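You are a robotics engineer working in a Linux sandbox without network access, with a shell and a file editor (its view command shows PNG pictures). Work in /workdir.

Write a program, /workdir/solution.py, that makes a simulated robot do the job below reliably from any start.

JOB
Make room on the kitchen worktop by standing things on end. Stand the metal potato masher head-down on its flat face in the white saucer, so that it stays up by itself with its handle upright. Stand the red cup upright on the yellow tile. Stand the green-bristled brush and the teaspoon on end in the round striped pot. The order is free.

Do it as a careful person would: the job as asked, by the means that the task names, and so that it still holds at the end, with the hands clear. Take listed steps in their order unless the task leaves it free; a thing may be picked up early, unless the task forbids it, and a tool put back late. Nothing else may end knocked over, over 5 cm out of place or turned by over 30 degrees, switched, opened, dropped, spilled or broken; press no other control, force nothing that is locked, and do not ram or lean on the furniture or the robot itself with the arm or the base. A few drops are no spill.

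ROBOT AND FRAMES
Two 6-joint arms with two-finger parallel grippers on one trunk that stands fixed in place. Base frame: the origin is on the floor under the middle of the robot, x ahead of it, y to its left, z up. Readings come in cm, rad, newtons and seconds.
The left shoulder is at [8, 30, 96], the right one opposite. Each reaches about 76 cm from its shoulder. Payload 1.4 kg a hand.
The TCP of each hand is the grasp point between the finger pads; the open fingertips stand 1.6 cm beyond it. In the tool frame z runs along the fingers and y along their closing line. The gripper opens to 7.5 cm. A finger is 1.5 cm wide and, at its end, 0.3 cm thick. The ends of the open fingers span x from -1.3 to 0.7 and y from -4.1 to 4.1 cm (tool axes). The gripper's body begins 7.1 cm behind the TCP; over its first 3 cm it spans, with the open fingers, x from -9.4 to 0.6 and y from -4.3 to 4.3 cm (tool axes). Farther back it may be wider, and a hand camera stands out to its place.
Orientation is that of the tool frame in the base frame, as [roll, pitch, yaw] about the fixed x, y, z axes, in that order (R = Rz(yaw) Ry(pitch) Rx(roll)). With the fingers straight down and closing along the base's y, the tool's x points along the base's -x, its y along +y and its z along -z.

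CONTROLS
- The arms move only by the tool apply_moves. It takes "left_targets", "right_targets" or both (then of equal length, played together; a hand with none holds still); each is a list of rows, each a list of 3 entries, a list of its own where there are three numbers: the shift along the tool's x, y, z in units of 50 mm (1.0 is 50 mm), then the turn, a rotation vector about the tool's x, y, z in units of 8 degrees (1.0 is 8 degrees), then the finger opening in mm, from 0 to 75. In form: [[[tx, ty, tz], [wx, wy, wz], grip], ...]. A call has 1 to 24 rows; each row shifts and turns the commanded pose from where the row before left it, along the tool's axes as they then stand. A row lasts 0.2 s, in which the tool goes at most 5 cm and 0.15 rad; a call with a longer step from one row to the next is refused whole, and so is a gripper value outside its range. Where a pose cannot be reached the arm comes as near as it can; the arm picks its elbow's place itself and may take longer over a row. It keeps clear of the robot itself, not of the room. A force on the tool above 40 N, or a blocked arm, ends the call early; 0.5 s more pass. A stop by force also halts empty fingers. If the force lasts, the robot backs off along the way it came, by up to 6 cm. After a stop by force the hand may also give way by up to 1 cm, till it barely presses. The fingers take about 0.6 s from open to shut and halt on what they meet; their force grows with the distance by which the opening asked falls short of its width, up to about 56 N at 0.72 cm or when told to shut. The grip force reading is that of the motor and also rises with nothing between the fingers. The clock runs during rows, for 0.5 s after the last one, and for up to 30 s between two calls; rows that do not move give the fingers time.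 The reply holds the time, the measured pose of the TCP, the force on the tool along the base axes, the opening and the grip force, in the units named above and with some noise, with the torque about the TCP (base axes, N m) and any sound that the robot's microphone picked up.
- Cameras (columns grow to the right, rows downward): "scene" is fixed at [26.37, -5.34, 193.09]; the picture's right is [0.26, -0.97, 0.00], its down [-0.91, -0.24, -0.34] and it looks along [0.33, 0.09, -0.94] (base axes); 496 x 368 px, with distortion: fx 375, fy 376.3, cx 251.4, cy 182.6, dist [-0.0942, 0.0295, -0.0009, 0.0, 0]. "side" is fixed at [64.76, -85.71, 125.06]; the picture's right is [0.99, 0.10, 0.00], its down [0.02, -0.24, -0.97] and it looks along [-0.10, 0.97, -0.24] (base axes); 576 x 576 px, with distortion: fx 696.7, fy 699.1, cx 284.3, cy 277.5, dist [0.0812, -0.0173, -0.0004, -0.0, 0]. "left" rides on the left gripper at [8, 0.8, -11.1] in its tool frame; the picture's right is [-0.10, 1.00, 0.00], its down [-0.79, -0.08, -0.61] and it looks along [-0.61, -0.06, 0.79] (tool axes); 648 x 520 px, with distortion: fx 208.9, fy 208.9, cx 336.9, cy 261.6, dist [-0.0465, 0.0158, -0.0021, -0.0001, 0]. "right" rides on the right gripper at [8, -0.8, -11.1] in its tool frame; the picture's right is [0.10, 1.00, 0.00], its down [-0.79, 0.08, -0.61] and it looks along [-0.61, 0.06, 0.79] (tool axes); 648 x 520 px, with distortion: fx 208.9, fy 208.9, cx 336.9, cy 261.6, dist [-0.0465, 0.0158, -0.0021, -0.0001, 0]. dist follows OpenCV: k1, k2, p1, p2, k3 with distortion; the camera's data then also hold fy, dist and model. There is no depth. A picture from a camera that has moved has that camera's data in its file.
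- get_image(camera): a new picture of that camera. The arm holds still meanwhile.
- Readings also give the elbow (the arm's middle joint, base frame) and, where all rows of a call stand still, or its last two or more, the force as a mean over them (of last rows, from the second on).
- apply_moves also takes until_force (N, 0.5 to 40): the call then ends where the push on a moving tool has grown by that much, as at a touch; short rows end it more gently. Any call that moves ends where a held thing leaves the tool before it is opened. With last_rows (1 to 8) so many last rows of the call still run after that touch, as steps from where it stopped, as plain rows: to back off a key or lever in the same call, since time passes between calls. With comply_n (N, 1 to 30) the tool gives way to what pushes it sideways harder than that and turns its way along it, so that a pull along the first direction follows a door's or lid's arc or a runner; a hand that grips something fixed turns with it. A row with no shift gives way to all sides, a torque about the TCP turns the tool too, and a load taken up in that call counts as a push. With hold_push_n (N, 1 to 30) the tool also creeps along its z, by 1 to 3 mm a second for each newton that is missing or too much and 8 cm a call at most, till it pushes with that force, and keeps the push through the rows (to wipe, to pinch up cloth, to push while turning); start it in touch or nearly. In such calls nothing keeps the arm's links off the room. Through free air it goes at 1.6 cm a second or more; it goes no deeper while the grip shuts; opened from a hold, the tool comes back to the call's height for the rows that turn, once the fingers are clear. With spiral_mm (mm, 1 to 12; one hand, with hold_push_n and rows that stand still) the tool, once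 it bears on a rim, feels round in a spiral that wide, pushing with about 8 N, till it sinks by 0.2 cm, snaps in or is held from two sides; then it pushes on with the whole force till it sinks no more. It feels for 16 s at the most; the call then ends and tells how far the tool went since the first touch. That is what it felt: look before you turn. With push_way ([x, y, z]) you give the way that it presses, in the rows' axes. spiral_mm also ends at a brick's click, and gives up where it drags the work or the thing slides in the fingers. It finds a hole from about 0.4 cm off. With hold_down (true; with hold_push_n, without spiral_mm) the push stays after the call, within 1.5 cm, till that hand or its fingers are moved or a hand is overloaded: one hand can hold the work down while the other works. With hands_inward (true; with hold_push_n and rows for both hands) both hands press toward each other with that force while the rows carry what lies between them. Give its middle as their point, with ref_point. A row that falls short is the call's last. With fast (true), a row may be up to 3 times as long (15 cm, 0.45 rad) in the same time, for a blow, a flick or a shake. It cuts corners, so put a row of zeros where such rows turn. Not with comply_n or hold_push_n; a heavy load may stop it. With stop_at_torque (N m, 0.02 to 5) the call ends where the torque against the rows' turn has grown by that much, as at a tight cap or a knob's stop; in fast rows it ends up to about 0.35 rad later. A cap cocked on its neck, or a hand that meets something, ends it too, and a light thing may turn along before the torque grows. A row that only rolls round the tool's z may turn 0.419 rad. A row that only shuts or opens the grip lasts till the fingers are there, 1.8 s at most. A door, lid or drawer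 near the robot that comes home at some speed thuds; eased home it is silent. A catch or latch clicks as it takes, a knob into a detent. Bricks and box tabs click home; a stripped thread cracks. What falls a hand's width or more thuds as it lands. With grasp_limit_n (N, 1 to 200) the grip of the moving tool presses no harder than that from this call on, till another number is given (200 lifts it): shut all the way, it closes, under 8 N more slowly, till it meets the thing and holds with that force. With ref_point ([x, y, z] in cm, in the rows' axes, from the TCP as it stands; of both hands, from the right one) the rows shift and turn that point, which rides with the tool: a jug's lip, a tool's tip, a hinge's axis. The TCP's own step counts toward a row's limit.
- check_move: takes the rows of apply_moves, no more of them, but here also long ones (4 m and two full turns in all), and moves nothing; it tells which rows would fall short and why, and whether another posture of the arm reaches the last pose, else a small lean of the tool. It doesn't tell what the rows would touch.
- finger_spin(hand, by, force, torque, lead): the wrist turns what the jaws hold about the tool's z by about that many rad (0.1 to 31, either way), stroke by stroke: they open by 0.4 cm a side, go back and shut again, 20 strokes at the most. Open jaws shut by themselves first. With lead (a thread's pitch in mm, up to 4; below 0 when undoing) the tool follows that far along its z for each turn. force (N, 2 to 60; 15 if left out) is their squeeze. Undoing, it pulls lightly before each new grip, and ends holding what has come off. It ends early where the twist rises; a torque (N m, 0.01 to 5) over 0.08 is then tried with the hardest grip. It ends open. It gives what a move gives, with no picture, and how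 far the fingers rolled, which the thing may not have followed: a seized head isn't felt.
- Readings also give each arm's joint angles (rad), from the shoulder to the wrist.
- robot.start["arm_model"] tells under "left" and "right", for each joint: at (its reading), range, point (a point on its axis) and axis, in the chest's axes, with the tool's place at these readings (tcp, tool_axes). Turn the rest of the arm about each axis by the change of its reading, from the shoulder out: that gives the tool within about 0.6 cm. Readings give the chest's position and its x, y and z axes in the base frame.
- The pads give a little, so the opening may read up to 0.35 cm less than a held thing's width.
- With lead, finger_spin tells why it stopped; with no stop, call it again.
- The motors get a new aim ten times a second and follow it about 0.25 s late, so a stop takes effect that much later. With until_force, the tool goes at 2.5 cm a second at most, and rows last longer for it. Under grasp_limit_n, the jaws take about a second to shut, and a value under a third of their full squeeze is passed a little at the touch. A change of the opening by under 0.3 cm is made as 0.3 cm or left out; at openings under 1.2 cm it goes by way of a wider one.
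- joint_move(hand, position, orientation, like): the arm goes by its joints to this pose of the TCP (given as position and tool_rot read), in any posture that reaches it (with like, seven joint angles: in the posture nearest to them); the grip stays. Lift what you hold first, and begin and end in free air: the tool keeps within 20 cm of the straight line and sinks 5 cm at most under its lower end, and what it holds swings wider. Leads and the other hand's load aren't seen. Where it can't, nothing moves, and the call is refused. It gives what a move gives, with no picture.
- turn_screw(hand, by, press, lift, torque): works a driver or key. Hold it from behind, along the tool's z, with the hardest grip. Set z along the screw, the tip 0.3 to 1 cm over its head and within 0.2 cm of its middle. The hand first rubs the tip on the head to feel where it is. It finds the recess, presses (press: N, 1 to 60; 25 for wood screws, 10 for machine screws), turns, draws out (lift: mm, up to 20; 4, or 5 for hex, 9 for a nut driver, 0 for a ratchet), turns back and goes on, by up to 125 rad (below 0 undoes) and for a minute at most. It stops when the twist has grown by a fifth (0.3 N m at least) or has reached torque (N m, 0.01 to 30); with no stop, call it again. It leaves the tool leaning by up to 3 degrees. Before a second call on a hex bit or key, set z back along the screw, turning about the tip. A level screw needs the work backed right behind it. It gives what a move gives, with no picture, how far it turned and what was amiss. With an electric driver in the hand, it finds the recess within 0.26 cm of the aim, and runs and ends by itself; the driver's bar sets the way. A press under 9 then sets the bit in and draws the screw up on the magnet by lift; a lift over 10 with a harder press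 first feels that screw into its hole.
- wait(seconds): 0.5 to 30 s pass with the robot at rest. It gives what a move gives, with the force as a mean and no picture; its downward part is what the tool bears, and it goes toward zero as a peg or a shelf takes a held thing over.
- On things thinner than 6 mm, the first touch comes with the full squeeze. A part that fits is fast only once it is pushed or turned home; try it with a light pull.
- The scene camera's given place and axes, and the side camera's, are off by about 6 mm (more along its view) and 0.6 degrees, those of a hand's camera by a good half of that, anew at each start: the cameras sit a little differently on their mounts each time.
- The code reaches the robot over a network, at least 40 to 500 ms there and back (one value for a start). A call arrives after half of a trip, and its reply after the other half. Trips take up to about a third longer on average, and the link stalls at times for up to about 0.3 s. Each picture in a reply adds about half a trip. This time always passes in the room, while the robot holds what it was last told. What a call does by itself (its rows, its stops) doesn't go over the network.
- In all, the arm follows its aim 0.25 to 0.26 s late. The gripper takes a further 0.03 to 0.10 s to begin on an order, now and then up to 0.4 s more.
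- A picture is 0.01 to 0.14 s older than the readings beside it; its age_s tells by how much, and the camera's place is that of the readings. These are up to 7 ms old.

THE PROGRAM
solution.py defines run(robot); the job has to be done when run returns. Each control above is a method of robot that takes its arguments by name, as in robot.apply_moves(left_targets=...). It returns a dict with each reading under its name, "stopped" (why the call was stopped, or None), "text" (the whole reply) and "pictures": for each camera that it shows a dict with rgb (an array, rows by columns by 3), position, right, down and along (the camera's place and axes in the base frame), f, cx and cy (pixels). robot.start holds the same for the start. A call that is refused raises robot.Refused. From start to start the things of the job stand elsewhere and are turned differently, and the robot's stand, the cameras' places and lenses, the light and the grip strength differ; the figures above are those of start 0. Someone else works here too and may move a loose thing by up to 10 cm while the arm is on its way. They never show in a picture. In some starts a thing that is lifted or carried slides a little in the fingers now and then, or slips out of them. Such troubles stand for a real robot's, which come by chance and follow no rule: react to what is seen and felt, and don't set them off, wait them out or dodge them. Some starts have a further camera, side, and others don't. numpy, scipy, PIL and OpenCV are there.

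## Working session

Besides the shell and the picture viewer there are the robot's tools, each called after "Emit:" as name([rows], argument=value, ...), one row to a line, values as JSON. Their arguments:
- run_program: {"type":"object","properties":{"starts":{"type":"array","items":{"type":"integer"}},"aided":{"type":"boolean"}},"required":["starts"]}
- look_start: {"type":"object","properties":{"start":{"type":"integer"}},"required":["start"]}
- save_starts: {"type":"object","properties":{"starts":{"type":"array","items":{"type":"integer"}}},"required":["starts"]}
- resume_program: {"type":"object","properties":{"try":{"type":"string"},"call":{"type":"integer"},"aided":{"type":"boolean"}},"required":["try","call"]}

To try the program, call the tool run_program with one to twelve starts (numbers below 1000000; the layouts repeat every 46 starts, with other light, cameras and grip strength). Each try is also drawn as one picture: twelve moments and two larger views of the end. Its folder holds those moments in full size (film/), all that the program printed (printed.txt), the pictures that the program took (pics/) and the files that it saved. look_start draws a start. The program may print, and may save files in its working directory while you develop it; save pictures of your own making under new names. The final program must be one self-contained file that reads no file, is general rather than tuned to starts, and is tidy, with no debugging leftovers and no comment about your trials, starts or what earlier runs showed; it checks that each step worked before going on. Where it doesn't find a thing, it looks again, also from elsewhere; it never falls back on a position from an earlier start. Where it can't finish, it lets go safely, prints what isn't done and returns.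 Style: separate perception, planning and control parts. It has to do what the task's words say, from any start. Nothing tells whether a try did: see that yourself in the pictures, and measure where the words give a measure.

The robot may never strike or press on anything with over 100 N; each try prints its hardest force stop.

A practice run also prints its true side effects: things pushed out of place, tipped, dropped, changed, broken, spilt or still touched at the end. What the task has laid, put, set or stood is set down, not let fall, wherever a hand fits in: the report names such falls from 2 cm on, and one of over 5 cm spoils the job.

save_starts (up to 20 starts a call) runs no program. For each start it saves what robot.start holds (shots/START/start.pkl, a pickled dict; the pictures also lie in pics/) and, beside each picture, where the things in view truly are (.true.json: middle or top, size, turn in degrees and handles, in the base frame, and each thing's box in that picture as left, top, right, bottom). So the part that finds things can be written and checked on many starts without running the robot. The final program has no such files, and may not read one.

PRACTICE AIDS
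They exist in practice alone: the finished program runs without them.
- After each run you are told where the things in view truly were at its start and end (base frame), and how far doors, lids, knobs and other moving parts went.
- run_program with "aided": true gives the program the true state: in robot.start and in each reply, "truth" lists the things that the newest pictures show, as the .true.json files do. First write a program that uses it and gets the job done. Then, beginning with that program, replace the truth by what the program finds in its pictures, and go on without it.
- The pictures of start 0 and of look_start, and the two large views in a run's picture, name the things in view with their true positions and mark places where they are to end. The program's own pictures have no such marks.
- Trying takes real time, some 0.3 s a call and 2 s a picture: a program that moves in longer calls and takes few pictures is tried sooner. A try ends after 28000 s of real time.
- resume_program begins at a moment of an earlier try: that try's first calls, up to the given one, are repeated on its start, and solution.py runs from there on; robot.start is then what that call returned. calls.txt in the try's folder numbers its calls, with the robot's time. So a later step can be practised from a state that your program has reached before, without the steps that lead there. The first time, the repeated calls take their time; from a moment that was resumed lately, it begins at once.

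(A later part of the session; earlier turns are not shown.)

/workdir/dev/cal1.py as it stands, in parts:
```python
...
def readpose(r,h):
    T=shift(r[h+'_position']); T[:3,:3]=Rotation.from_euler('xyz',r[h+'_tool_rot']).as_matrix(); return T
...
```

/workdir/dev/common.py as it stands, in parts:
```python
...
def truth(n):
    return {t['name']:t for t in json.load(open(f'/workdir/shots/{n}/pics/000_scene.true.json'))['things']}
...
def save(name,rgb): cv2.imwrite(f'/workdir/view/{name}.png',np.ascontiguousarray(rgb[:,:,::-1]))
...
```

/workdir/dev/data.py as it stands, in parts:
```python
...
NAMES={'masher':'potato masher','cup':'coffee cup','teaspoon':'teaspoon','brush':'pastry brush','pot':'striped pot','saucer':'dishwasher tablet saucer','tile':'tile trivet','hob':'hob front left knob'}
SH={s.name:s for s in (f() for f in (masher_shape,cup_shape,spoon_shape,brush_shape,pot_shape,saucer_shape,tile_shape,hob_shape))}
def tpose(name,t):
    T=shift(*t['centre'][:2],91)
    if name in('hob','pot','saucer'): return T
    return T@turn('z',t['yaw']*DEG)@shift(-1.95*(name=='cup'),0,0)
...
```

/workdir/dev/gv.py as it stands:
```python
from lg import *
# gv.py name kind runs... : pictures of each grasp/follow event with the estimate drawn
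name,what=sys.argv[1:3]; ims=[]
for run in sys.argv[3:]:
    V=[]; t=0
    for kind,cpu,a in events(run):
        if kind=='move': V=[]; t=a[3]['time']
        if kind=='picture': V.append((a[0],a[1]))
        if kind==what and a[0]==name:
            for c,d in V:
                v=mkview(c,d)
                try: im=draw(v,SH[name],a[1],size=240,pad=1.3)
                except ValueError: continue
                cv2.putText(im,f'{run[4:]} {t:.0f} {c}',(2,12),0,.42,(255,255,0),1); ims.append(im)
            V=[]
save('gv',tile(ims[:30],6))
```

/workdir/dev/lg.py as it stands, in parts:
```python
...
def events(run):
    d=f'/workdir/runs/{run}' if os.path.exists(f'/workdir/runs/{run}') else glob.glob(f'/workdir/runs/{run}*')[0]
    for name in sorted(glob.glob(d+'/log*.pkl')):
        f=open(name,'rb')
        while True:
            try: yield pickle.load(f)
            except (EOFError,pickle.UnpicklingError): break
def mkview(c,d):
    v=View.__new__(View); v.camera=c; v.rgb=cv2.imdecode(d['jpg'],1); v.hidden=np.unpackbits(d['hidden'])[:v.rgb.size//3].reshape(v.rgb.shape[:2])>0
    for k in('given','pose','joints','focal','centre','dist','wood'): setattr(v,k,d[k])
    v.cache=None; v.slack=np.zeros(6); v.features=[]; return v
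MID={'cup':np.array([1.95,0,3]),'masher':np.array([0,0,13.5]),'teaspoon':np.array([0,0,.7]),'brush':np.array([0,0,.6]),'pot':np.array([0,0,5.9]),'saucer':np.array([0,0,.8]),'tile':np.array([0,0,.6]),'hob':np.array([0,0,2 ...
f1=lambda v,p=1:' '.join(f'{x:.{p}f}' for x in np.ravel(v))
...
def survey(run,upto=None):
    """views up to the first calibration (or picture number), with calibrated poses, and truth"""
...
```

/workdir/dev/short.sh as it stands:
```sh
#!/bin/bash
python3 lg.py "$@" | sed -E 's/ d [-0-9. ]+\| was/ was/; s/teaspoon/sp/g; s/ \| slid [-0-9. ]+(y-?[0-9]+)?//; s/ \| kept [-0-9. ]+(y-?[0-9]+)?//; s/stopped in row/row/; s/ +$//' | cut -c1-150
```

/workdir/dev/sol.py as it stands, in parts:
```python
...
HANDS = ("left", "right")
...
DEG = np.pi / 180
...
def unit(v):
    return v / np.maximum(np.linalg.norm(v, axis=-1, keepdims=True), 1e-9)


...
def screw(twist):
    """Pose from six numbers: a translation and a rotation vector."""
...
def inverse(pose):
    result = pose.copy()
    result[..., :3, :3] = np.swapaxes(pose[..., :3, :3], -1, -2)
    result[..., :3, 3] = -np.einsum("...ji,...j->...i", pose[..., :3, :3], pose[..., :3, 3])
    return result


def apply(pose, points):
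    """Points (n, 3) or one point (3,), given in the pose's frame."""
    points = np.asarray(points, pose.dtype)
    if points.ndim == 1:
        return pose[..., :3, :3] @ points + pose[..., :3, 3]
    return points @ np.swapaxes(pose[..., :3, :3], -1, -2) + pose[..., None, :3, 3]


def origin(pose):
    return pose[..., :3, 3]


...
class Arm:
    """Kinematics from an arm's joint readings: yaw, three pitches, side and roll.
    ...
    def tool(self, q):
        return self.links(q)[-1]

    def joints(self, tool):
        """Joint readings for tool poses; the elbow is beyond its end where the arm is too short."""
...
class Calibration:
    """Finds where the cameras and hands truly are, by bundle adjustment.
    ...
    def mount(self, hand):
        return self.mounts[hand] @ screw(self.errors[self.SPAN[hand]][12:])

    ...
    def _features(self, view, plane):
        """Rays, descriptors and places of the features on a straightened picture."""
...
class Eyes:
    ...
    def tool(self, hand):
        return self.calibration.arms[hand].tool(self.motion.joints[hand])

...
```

```bash
cd /workdir/dev; export OMP_NUM_THREADS=1 OPENBLAS_NUM_THREADS=1; cat > t.py <<'E'
from lg import *
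n=0;t=0;V=[]
for kind,cpu,a in events('011_start52'):
    if kind=='move':
        t=a[3]['time']
        if 98<t<116: print(t,a[0],'aim',f1(Arm(a[0]).joints(a[1]),2),'read',f1(a[3][a[0]+'_joint angles'],2),'|',f1(Arm(a[0]).joints(readpose(a[3],a[0])),2))
    if kind=='picture' and 107<t<109:
        v=mkview(a[0],a[1]); print(a[0],None if v.joints is None else f1(v.joints,2),f1(origin(v.pose)),f1(origin(v.given))); V.append(v)
    if kind=='cal' and 90<t<125: print('cal',f1(a[0][18:24]/DEG),f1(a[0][0:6]/DEG),a[2],f1(origin(a[1][-1])),f1(origin(a[1][-2])))
    if t>125: break
v=V[0]; im=np.where(v.hidden[...,None],v.rgb//2+np.array([0,0,60],np.uint8),v.rgb); save('t',np.hstack([v.rgb,im]))
E
python3 t.py; grep -n "" ../runs/011_start52/calls.txt | sed -n 50,58p | cut -c1-400; ls ../runs/011_start52/pics | head -40 | paste -sd' '
```

```text
99.1 left aim -0.11 0.73 0.87 -0.09 -0.02 0.02 read 0.11 0.72 0.00 0.89 -0.07 1.59 -0.02 | -0.11 0.72 0.89 -0.07 -0.02 0.02
100.8 right aim -0.61 -0.52 1.75 1.14 0.01 -0.00 read -0.61 -0.53 0.00 1.76 1.12 1.58 -0.00 | -0.62 -0.53 1.76 1.12 0.01 -0.00
106.1 right aim 0.57 0.86 0.50 0.94 -0.50 -1.74 read 0.57 0.90 0.00 0.41 1.00 1.07 -1.74 | 0.57 0.90 0.41 1.01 -0.50 -1.74
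107.8 right aim 0.56 0.73 0.88 0.35 -0.50 -1.75 read 0.56 0.70 0.00 0.90 0.34 1.07 -1.75 | 0.56 0.71 0.90 0.34 -0.50 -1.75
right 0.56 0.70 0.92 0.32 -0.50 -1.75 61.1 -3.4 119.8 62.3 -3.8 117.7
left -0.11 0.72 0.89 -0.07 -0.02 0.01 63.9 24.3 108.5 63.2 24.8 108.9
scene None 35.5 0.1 194.6 35.6 0.3 194.5
cal -0.0 -0.2 0.0 -4.4 0.0 -2.8 -0.1 -0.2 0.6 1.1 -1.1 -0.7 4391 63.9 24.3 108.4 61.1 -3.4 119.8
114.8 right aim -0.63 -0.30 1.62 1.08 0.00 0.00 read -0.62 -0.29 0.00 1.61 1.06 1.56 -0.01 | -0.62 -0.30 1.61 1.06 -0.01 -0.01
cal -0.1 -0.2 -0.0 -4.4 0.1 -2.8 -0.1 -0.1 0.6 1.1 -1.1 -0.6 4617 63.9 21.1 102.4 67.0 -15.3 103.7
50:50 99.1 s apply_moves
51:51 100.8 s apply_moves
52:52 106.1 s apply_moves
53:53 107.8 s apply_moves
54:54 107.9 s get_image
55:55 108.1 s get_image
56:56 108.5 s get_image
57:57 108.8 s get_image
58:58 114.8 s apply_moves
000_left.json 000_left.png 000_right.json 000_right.png 000_scene.json 000_scene.png 000_side.json 000_side.png 006_scene.json 006_scene.png 007_left.json 007_left.png 009_left.json 009_left.png 012_left.json 012_left.png 017_left.json 017_left.png 022_left.json 022_left.png 024_left.json 024_left.png 027_right.json 027_right.png 029_right.json 029_right.png 035_right.json 035_right.png 040_right.json 040_right.png 043_right.json 043_right.png 048_right.json 048_right.png 053_left.json 053_left.png 054_scene.json 054_scene.png 057_left.json 057_left.png
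```

View /workdir/view/t.png

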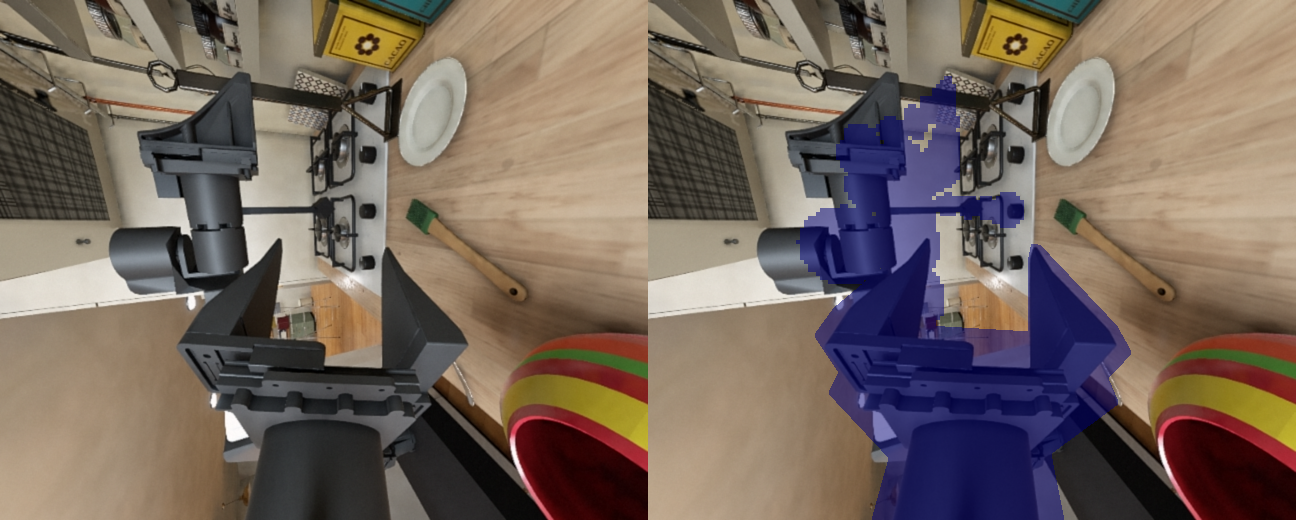

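```bash
cd /workdir/dev; export OMP_NUM_THREADS=1 OPENBLAS_NUM_THREADS=1; cat > pnp.py <<'E'
"""true camera pose of every hand picture by PnP against the survey, compared with the pose in use"""
from lg import *
from scipy.optimize import least_squares
def check(run,thr=.8):
    V0,T,a=survey(run); C=Calibration(a[3]); C.errors=a[0]
    ref=[C._features(v,C.PLANES[0]) for v in V0]; ref=[r for r in ref if r]
    t=0;n=0;out=[];last={};hist={h:[] for h in HANDS}
    for kind,cpu,a in events(run):
        if kind=='move': t=a[3]['time']; hist[a[0]].append((t,a[3][a[0]+'_joint angles'][3]))
        if kind=='cal': C.errors=a[0]
        if kind=='picture':
            n+=1
            if n<=len(V0) or a[0]=='scene': continue
            v=mkview(a[0],a[1]); f=C._features(v,C.PLANES[0])
            if not f: continue
            R=[];P=[]
            for r in ref:
                c=2-2*f[1]@r[1].T; c[cdist(f[2],r[2])>25]=9; b=c.argmin(1); l=np.partition(c,1,1); g=l[:,0]<np.minimum(.2,.55*l[:,1])
                g&=(r[2][b,0]>38)&(r[2][b,0]<80)
                R.append(f[0][g]);P.append(r[2][b[g]])
            R=np.concatenate(R).astype(float);P=np.concatenate(P).astype(float)
            if len(R)<15: continue
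            ok,rv,tv,inl=cv2.solvePnPRansac(P,R[:,:2]/R[:,2:],np.eye(3),None,reprojectionError=.012,iterationsCount=300)
            if not ok or len(inl)<25: continue
            inl=inl[:,0]; e=np.linalg.norm(unit(apply(inverse(v.pose),P[inl]))-R[inl],axis=1)
            M=inverse(screw(np.r_[tv[:,0],rv[:,0]])); out.append(np.median(e)/DEG)
            if np.median(e)/DEG>thr:
                A=Arm(a[0],C.errors[C.SPAN[a[0]]][:12])
                s=least_squares(lambda d:np.r_[(unit(apply(inverse(A.tool(v.joints+d)@C.mount(a[0])),P[inl]))-R[inl]).ravel(),.05*d],np.zeros(6))
                print(run,t,a[0],len(inl),f'{np.median(e)/DEG:.1f}deg dpos',f1(origin(M)-origin(v.pose)),'dq',f1(s.x,3),'q',f1(v.joints,2),'elb',[x[1] for x in hist[a[0]][-3:]])
    print(run,len(out),'median',f1(np.percentile(out,[50,90]),2))
for r in sys.argv[1:]: check(r)
E
(python3 pnp.py 011_start52 011_start47 011_start46 > a.txt 2>&1 & python3 pnp.py 011_start57 011_start68 011_start90 009_start6 >b.txt 2>&1; wait); cat a.txt b.txt
```

```text
011_start52 107.8 right 128 8.1deg dpos -0.2 -0.2 -4.0 dq -0.002 -0.020 0.128 -0.019 -0.004 -0.001 q 0.56 0.70 0.92 0.32 -0.50 -1.75 elb [1.758, 0.41, 0.895]
011_start52 13 median 0.58 0.78
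011_start47 109.4 right 46 0.9deg dpos -1.0 -0.1 -1.1 dq 0.006 -0.028 0.088 -0.060 0.014 -0.011 q 0.38 0.83 1.01 -0.68 -0.75 -1.31 elb [1.646, 1.473, 1.021]
011_start47 7 median 0.54 0.75
011_start46 5 median 0.37 0.49
011_start57 4 median 0.29 0.51
011_start68 103.4 right 26 0.9deg dpos -0.2 -0.2 0.2 dq 0.001 -0.010 0.011 0.008 0.015 -0.013 q 0.57 0.79 0.81 0.40 -0.49 -1.75 elb [1.639, 1.312, 0.801]
011_start68 1 median 0.88 0.88
011_start90 3 median 0.56 0.58
009_start6 134.0 right 53 1.2deg dpos 0.1 -0.8 0.6 dq -0.014 -0.013 0.009 -0.015 -0.014 0.002 q 0.35 0.86 0.66 0.60 -0.85 -1.56 elb [1.634, 1.25, 0.681]
009_start6 142.7 right 44 1.2deg dpos -0.6 0.1 0.1 dq 0.009 -0.015 0.016 0.025 0.026 -0.033 q 0.35 0.86 0.66 0.61 -0.85 -1.56 elb [1.634, 1.25, 0.681]
009_start6 152.2 right 34 1.2deg dpos -0.8 -0.4 -0.3 dq 0.002 -0.048 0.092 -0.039 0.021 -0.002 q 0.35 0.86 0.66 0.61 -0.85 -1.56 elb [1.634, 1.25, 0.681]
009_start6 3 median 1.24 1.24
```

```bash
cd /workdir/dev; export OMP_NUM_THREADS=1 OPENBLAS_NUM_THREADS=1; bash short.sh 011_start52 mgc 400 600 | grep -v mosaic | tail -32; echo; bash short.sh 011_start47 mgc 0 900 | tail -30;  python3 gv.py brush grasp 011_start52 011_start47 011_start57 011_start46 011_start68 011_start90
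```

```text
471 #251 l 59.1 21.9 93.0 lag -0.0 -0.1 -0.7 -0.5 -0.5 -0.2 g70/6.98 F3 2 2
472 #252 l 59.1 22.0 93.0 lag -0.1 -0.1 -0.9 -0.9 -0.8 -0.1 g70/6.99 F5 2 4
473 #253 l 59.1 22.0 92.9 lag -0.1 -0.1 -1.0 -0.8 -1.2 0.0 g70/6.99 F-7 -0 0
477 #254 l 59.3 21.9 93.0 lag -0.3 0.0 -1.1 -1.2 -1.6 -0.5 g0/3.94 F0 1 2
477 GRIPPED brush w3.94 err 2.3 0.5 0.4 y30
478 #255 l 58.9 22.0 95.3 lag 0.2 -0.1 -0.2 -0.1 -0.6 0.1 g0/3.94 F-7 -1 -2
480 #256 l 59.4 21.9 95.8 lag 0.2 -0.2 0.1 0.2 0.5 0.1 g0/3.92 F-8 -0 -4
483 #257 l 48.2 23.9 112.0 lag -0.3 0.1 0.8 0.6 0.8 0.5 g0/3.9 F3 -1 1
487 #258 l 43.9 13.5 116.1 lag -0.0 -0.1 0.9 1.1 -0.7 0.5 g0/3.9 F-5 2 -8
490 #259 l 35.2 7.0 127.1 lag 0.0 0.0 0.4 -0.1 -0.7 0.0 g0/3.87 F0 3 -5
493 #260 l 45.3 -1.1 118.6 lag 0.6 -0.4 -0.3 0.0 -0.3 -0.0 g0/3.87 F-3 2 -1
496 #261 r 56.1 -10.5 116.6 lag 0.3 0.2 0.1 -0.5 -0.4 0.1 g75/7.5 F-1 -1 0
496 pic96 right  brush->46.4 0.4 114.2 y-88
496 grasp brush err 0.1 -1.2 0.4 y27 q 1.85 0.10 was 0.3 -1.5 0.4 y37 sc 10.6 9.1 tilt 2/90
499 #265 l 45.8 -1.8 119.4 lag 0.2 -0.1 0.2 0.1 -0.2 -0.4 g0/3.87 F-5 6 -7
500 #266 l 45.5 -1.4 119.0 lag -0.0 0.1 0.6 0.1 -0.4 -0.7 g0/3.87 F1 -2 1
502 #267 l 45.4 -1.0 114.9 lag 0.1 -0.3 -0.1 0.9 -0.0 -1.0 g0/3.87 F1 -3 5
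504 #268 l 45.7 -0.8 114.3 lag 0.1 -1.1 -1.2 1.9 1.7 -1.1 g0/3.87 F-1 -1 2
504 pic99 right  brush->46.8 0.8 110.0 y-91
504 grasp brush err 0.2 -1.5 0.2 y-53 q 1.21 0.17 was 0.2 -1.4 0.4 y-53 sc 11.8 13.9 tilt 1/92
506 #271 l 45.7 -1.0 114.3 lag -0.1 -1.5 -1.6 2.3 2.4 -1.2 g0/3.87 F-4 8 -4
507 #272 l 45.6 -1.1 114.3 lag -0.3 -1.7 -2.0 2.6 3.2 -1.3 g0/3.87 F2 -2 7
510 #273 l 45.2 -1.8 105.9 lag -0.2 -1.0 -1.0 1.5 1.4 -0.6 g0/3.87 F-0 1 4
511 #274 l 45.3 -1.6 105.5 lag 0.2 -0.5 -0.5 0.5 0.4 0.2 g0/3.86 F-0 1 2
511 RELEASE brush at 47.1 -1.7 101.4
513 #275 l 45.5 -1.9 105.2 lag 0.1 -0.3 -0.2 0.3 0.4 0.3 g59/5.87 F-3 3 -1
515 #276 l 40.0 -1.7 107.4 lag -0.2 0.1 0.2 -0.4 0.2 -0.1 g59/5.87 F3 -3 1
515 pic101 left  brush->46.4 0.2 100.7 y-85 ed pot->49.0 -5.5 96.9 y-87 aspoon->50.1 -6.8 98.3 y120
518 #280 l 35.9 2.5 116.3 lag -0.4 0.1 0.8 0.1 -0.5 -0.9 g75/7.47 F-1 2 -5
522 #281 l 36.0 50.8 123.6 lag 0.1 0.1 -0.0 -0.2 0.6 0.2 g75/7.47 F2 3 6
523 #282 l 30.0 47.0 113.4 lag 0.1 0.0 -0.0 -0.3 -0.3 0.3 g75/7.47 F2 1 6
526 #283 r 28.9 -48.2 114.7 lag -0.4 0.1 -0.2 0.2 0.7 -0.3 g75/7.5 F3 -0 2

346 #190 l 46.0 3.0 113.7 lag -0.1 0.2 0.7 0.5 -1.1 -0.8 g0/1.57 F3 -3 2
346 pic62 right  brush->46.8 2.9 110.1 y17
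346 grasp brush err 0.0 0.1 -0.1 y58 q 1.00 0.37 was 0.2 0.1 -0.1 y98 sc 20.1 20.1 tilt 1/92
349 #193 l 46.5 2.8 113.5 lag 0.2 -0.1 0.5 0.5 -0.6 -1.0 g0/1.57 F-3 3 -3
351 #194 l 47.1 3.2 109.1 lag -0.6 -0.1 -2.7 0.1 4.0 1.2 g0/1.57 F0 -1 7
351 RELEASE brush at 48.7 2.9 105.6
353 #195 l 46.6 3.0 107.3 lag -0.2 0.0 -0.8 -0.0 1.4 0.6 g36/3.58 F-3 2 -0
356 #196 l 41.3 3.5 108.7 lag -0.4 0.2 0.5 0.2 -0.1 -0.1 g36/3.58 F0 2 -2
356 pic64 left  brush->44.7 3.0 104.7 y2 ed pot->48.2 3.1 96.9 y-88 aspoon->49.6 3.5 97.7 y-97
360 #200 r 48.8 -6.7 101.9 lag -0.1 0.3 -0.3 -0.8 -0.5 -0.1 g75/7.5 F1 -1 -1
365 #202 r 30.2 -47.0 113.2 lag -0.2 -0.2 -0.1 0.4 -0.3 0.5 g75/7.5 F-0 -1 0
369 #204 r 45.1 -8.7 101.8 lag -0.2 0.2 -0.6 -1.0 0.6 0.5 g75/7.5 F0 -1 2
374 #206 r 30.4 -46.9 113.2 lag -0.4 -0.2 0.3 0.5 -0.6 -0.3 g75/7.5 F0 3 -3
379 #208 r 39.6 -20.1 105.4 lag -0.3 0.2 -0.2 0.1 -0.4 -0.6 g75/7.5 F-0 1 -0
385 #210 r 30.4 -47.2 112.6 lag -0.3 -0.2 0.1 0.5 0.3 0.5 g75/7.5 F0 2 -2
388 #212 r 46.5 -11.7 104.4 lag -0.2 0.2 -0.3 -0.3 0.8 -0.0 g75/7.5 F-4 -1 -3
392 #214 r 30.1 -47.1 113.0 lag -0.1 -0.2 -0.0 0.3 -0.4 -0.2 g75/7.5 F1 0 1
394 #216 l 31.1 11.2 108.9 lag -0.5 0.3 0.1 -0.3 0.3 0.1 g75/7.48 F2 -1 1
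399 #217 l 51.3 24.5 115.6 lag 0.0 0.3 0.1 0.2 0.2 -0.6 g75/7.48 F-5 -4 -3
401 #218 l 57.3 24.5 106.9 lag -0.0 -0.2 -0.7 -0.6 -0.1 -0.5 g75/7.48 F-5 -2 -1
406 #220 l 29.7 46.5 112.8 lag -0.5 0.2 0.0 -0.5 0.6 0.0 g75/7.48 F3 1 3
410 #222 l 48.0 27.7 102.7 lag -0.2 -0.1 -0.2 0.7 -0.1 0.3 g75/7.48 F-1 1 3
414 #224 l 29.3 46.3 113.2 lag -0.4 0.2 0.5 -0.1 -0.3 -0.3 g75/7.48 F3 -0 1
419 #226 l 43.1 5.6 117.8 lag -0.3 -0.0 -0.1 0.2 0.3 0.9 g75/7.48 F1 1 2
424 #228 l 29.5 46.3 112.6 lag -0.1 0.1 0.2 0.1 -0.3 -0.3 g75/7.48 F3 0 1
428 #230 l 35.1 1.6 106.0 lag -0.2 0.0 -0.1 0.1 0.3 0.2 g75/7.48 F-0 1 2
429 #231 l 34.8 1.6 102.5 lag -0.3 0.1 -0.3 0.3 0.4 0.1 g75/7.48 F-0 -1 3
432 #233 l 34.7 1.7 106.5 lag -0.3 0.1 0.8 0.2 -0.5 -0.7 g75/7.48 F2 1 -2
435 #234 l 29.6 46.4 113.0 lag -0.3 0.1 0.6 0.2 -0.2 0.1 g75/7.48 F1 -1 -2
435 SETBACK ('the brush is not to be found',)
```

View /workdir/view/gv.png

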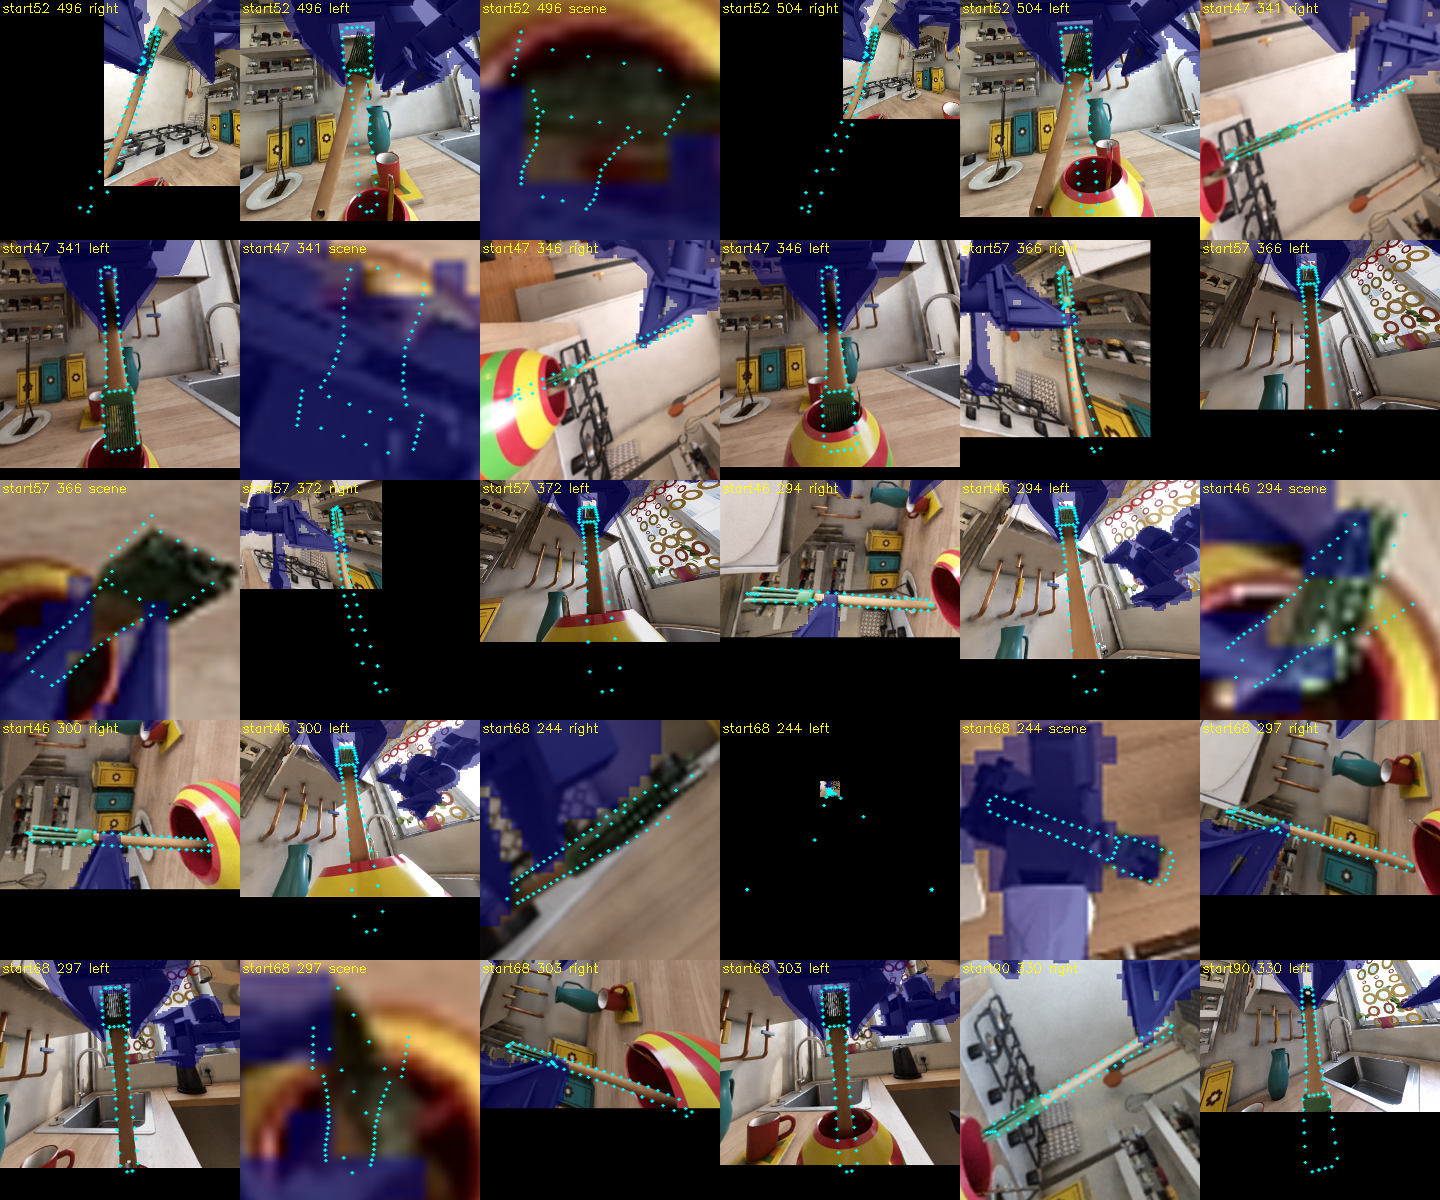

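```bash
cd /workdir/dev; export OMP_NUM_THREADS=1 OPENBLAS_NUM_THREADS=1; cat > t.py <<'E'
from lg import *
for run in sorted(os.listdir('../runs')):
    if not glob.glob(f'../runs/{run}/log0.pkl'): continue
    T={}; tr=[];fa=[]; G=[]
    for kind,cpu,a in events(run):
        if kind=='picture':
            for e in a[2] or []:
                if 'centre' in e: T[e['name']]=e
        if kind=='mosaic' and 'teaspoon' in T:
            d=np.linalg.norm(apply(a[0],MID['teaspoon'])-T['teaspoon']['centre'],axis=1)
            tr+=list(a[1][d<1.5][:1]); fa+=list(a[1][d>4][:1])
        if kind=='plan': H=a[2]; P=H
        if kind=='gripped' and a[0] in('brush','teaspoon'):
            sw=np.arcsin(abs(P['tools'][0,1]))/DEG; x=apply(P['seated'],[0,0,1.0])[0]
            G.append(f"{a[0][0]} x{x:.1f} sw{sw:.0f} w{a[2]}")
        if kind=='grasp': G.append(f"({a[0][0]} {a[2]:.1f} {a[3]:.2f})")
    print(run,'true',f1(tr,2),'| false max',f1(sorted(fa)[-3:],2)); print('    ',' '.join(G))
# distance of things to the front edge
m={}
for n in range(46):
    t=truth(n); hob=tpose('hob',t[NAMES['hob']])
    for k in('teaspoon','brush','cup','tile'):
        if NAMES[k] in t:
            p=apply(tpose(k,t[NAMES[k]]),SH[k].hull)-origin(hob); m.setdefault(k,[]).append((p[:,0].min()+14.7,p[:,0].max(),p[:,1].min(),p[:,1].max()))
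for k in m: a=np.array(m[k]); print(k,len(a),f1(a.min(0)),'|',f1(a.max(0)))
E
python3 t.py
```

```text
010_start6 true  | false max 
     
011_start46 true 0.62 0.64 0.53 0.54 0.66 0.56 | false max 0.39 0.39 0.41
     (m 1.9 0.27) (m 1.1 0.33) t x-2.5 sw0 w0.63 (t 0.6 0.15) t x-5.6 sw10 w0.81 (t 1.9 0.20) (t 2.0 0.18) (t 1.2 0.25) b x2.2 sw0 w2.34 (b 1.8 0.23) (b 1.2 0.30)
011_start47 true 0.52 0.61 0.57 0.62 0.62 | false max 0.37 0.42 0.47
     (m 1.6 0.23) (m 1.1 0.30) t x-5.5 sw10 w0.76 (t 1.7 0.12) (t 0.9 0.16) b x-3.0 sw10 w1.57 (b 1.4 0.26) (b 1.0 0.37)
011_start52 true 0.58 0.50 0.51 | false max 0.36 0.39 0.43
     (m 1.7 0.14) (m 1.3 0.32) (m 1.3 0.31) (m 1.1 0.37) t x-5.6 sw0 w0.82 (t 1.6 0.19) (t 0.9 0.24) t x-5.4 sw39 w0.0 b x3.7 sw30 w3.94 (b 1.8 0.10) (b 1.2 0.17)
011_start57 true 0.57 0.45 0.35 0.29 0.61 0.58 0.43 0.65 0.61 | false max 0.38 0.41 0.41
     (m 1.2 0.24) (m 1.1 0.29) t x-3.7 sw40 w0.12 (t 1.4 0.17) t x-5.5 sw0 w0.78 (t 2.0 0.11) (t 1.1 0.18) b x2.2 sw20 w2.36 (b 1.7 0.20) (b 1.1 0.25)
011_start68 true 0.41 0.38 0.39 | false max 0.30 0.32 0.40
     (m 1.3 0.31) (m 1.1 0.37) t x-5.5 sw10 w0.17 (t 1.5 0.15) (t 1.1 0.18) b x-7.0 sw30 w1.66 (b 1.4 0.17) b x3.6 sw0 w3.53 (b 1.9 0.17) (b 1.1 0.25)
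011_start90 true 0.59 0.59 0.53 | false max 0.37 0.38 0.40
     (m 1.5 0.22) (m 1.2 0.29) t x-5.6 sw10 w0.82 (t 1.7 0.13) (t 1.1 0.16) b x-7.0 sw30 w1.68 (b 1.5 0.29) (b 1.3 0.29)
teaspoon 46 -0.6 -11.1 -32.7 -24.4 | 13.9 10.4 -15.5 -4.6
brush 46 -1.0 -1.4 -33.2 -23.7 | 22.2 16.0 -12.3 -4.8
cup 46 0.6 -4.7 -72.8 -65.4 | 25.9 17.4 -58.0 -49.7
tile 46 20.1 16.0 -63.8 -49.8 | 33.0 29.3 -42.6 -31.8
```

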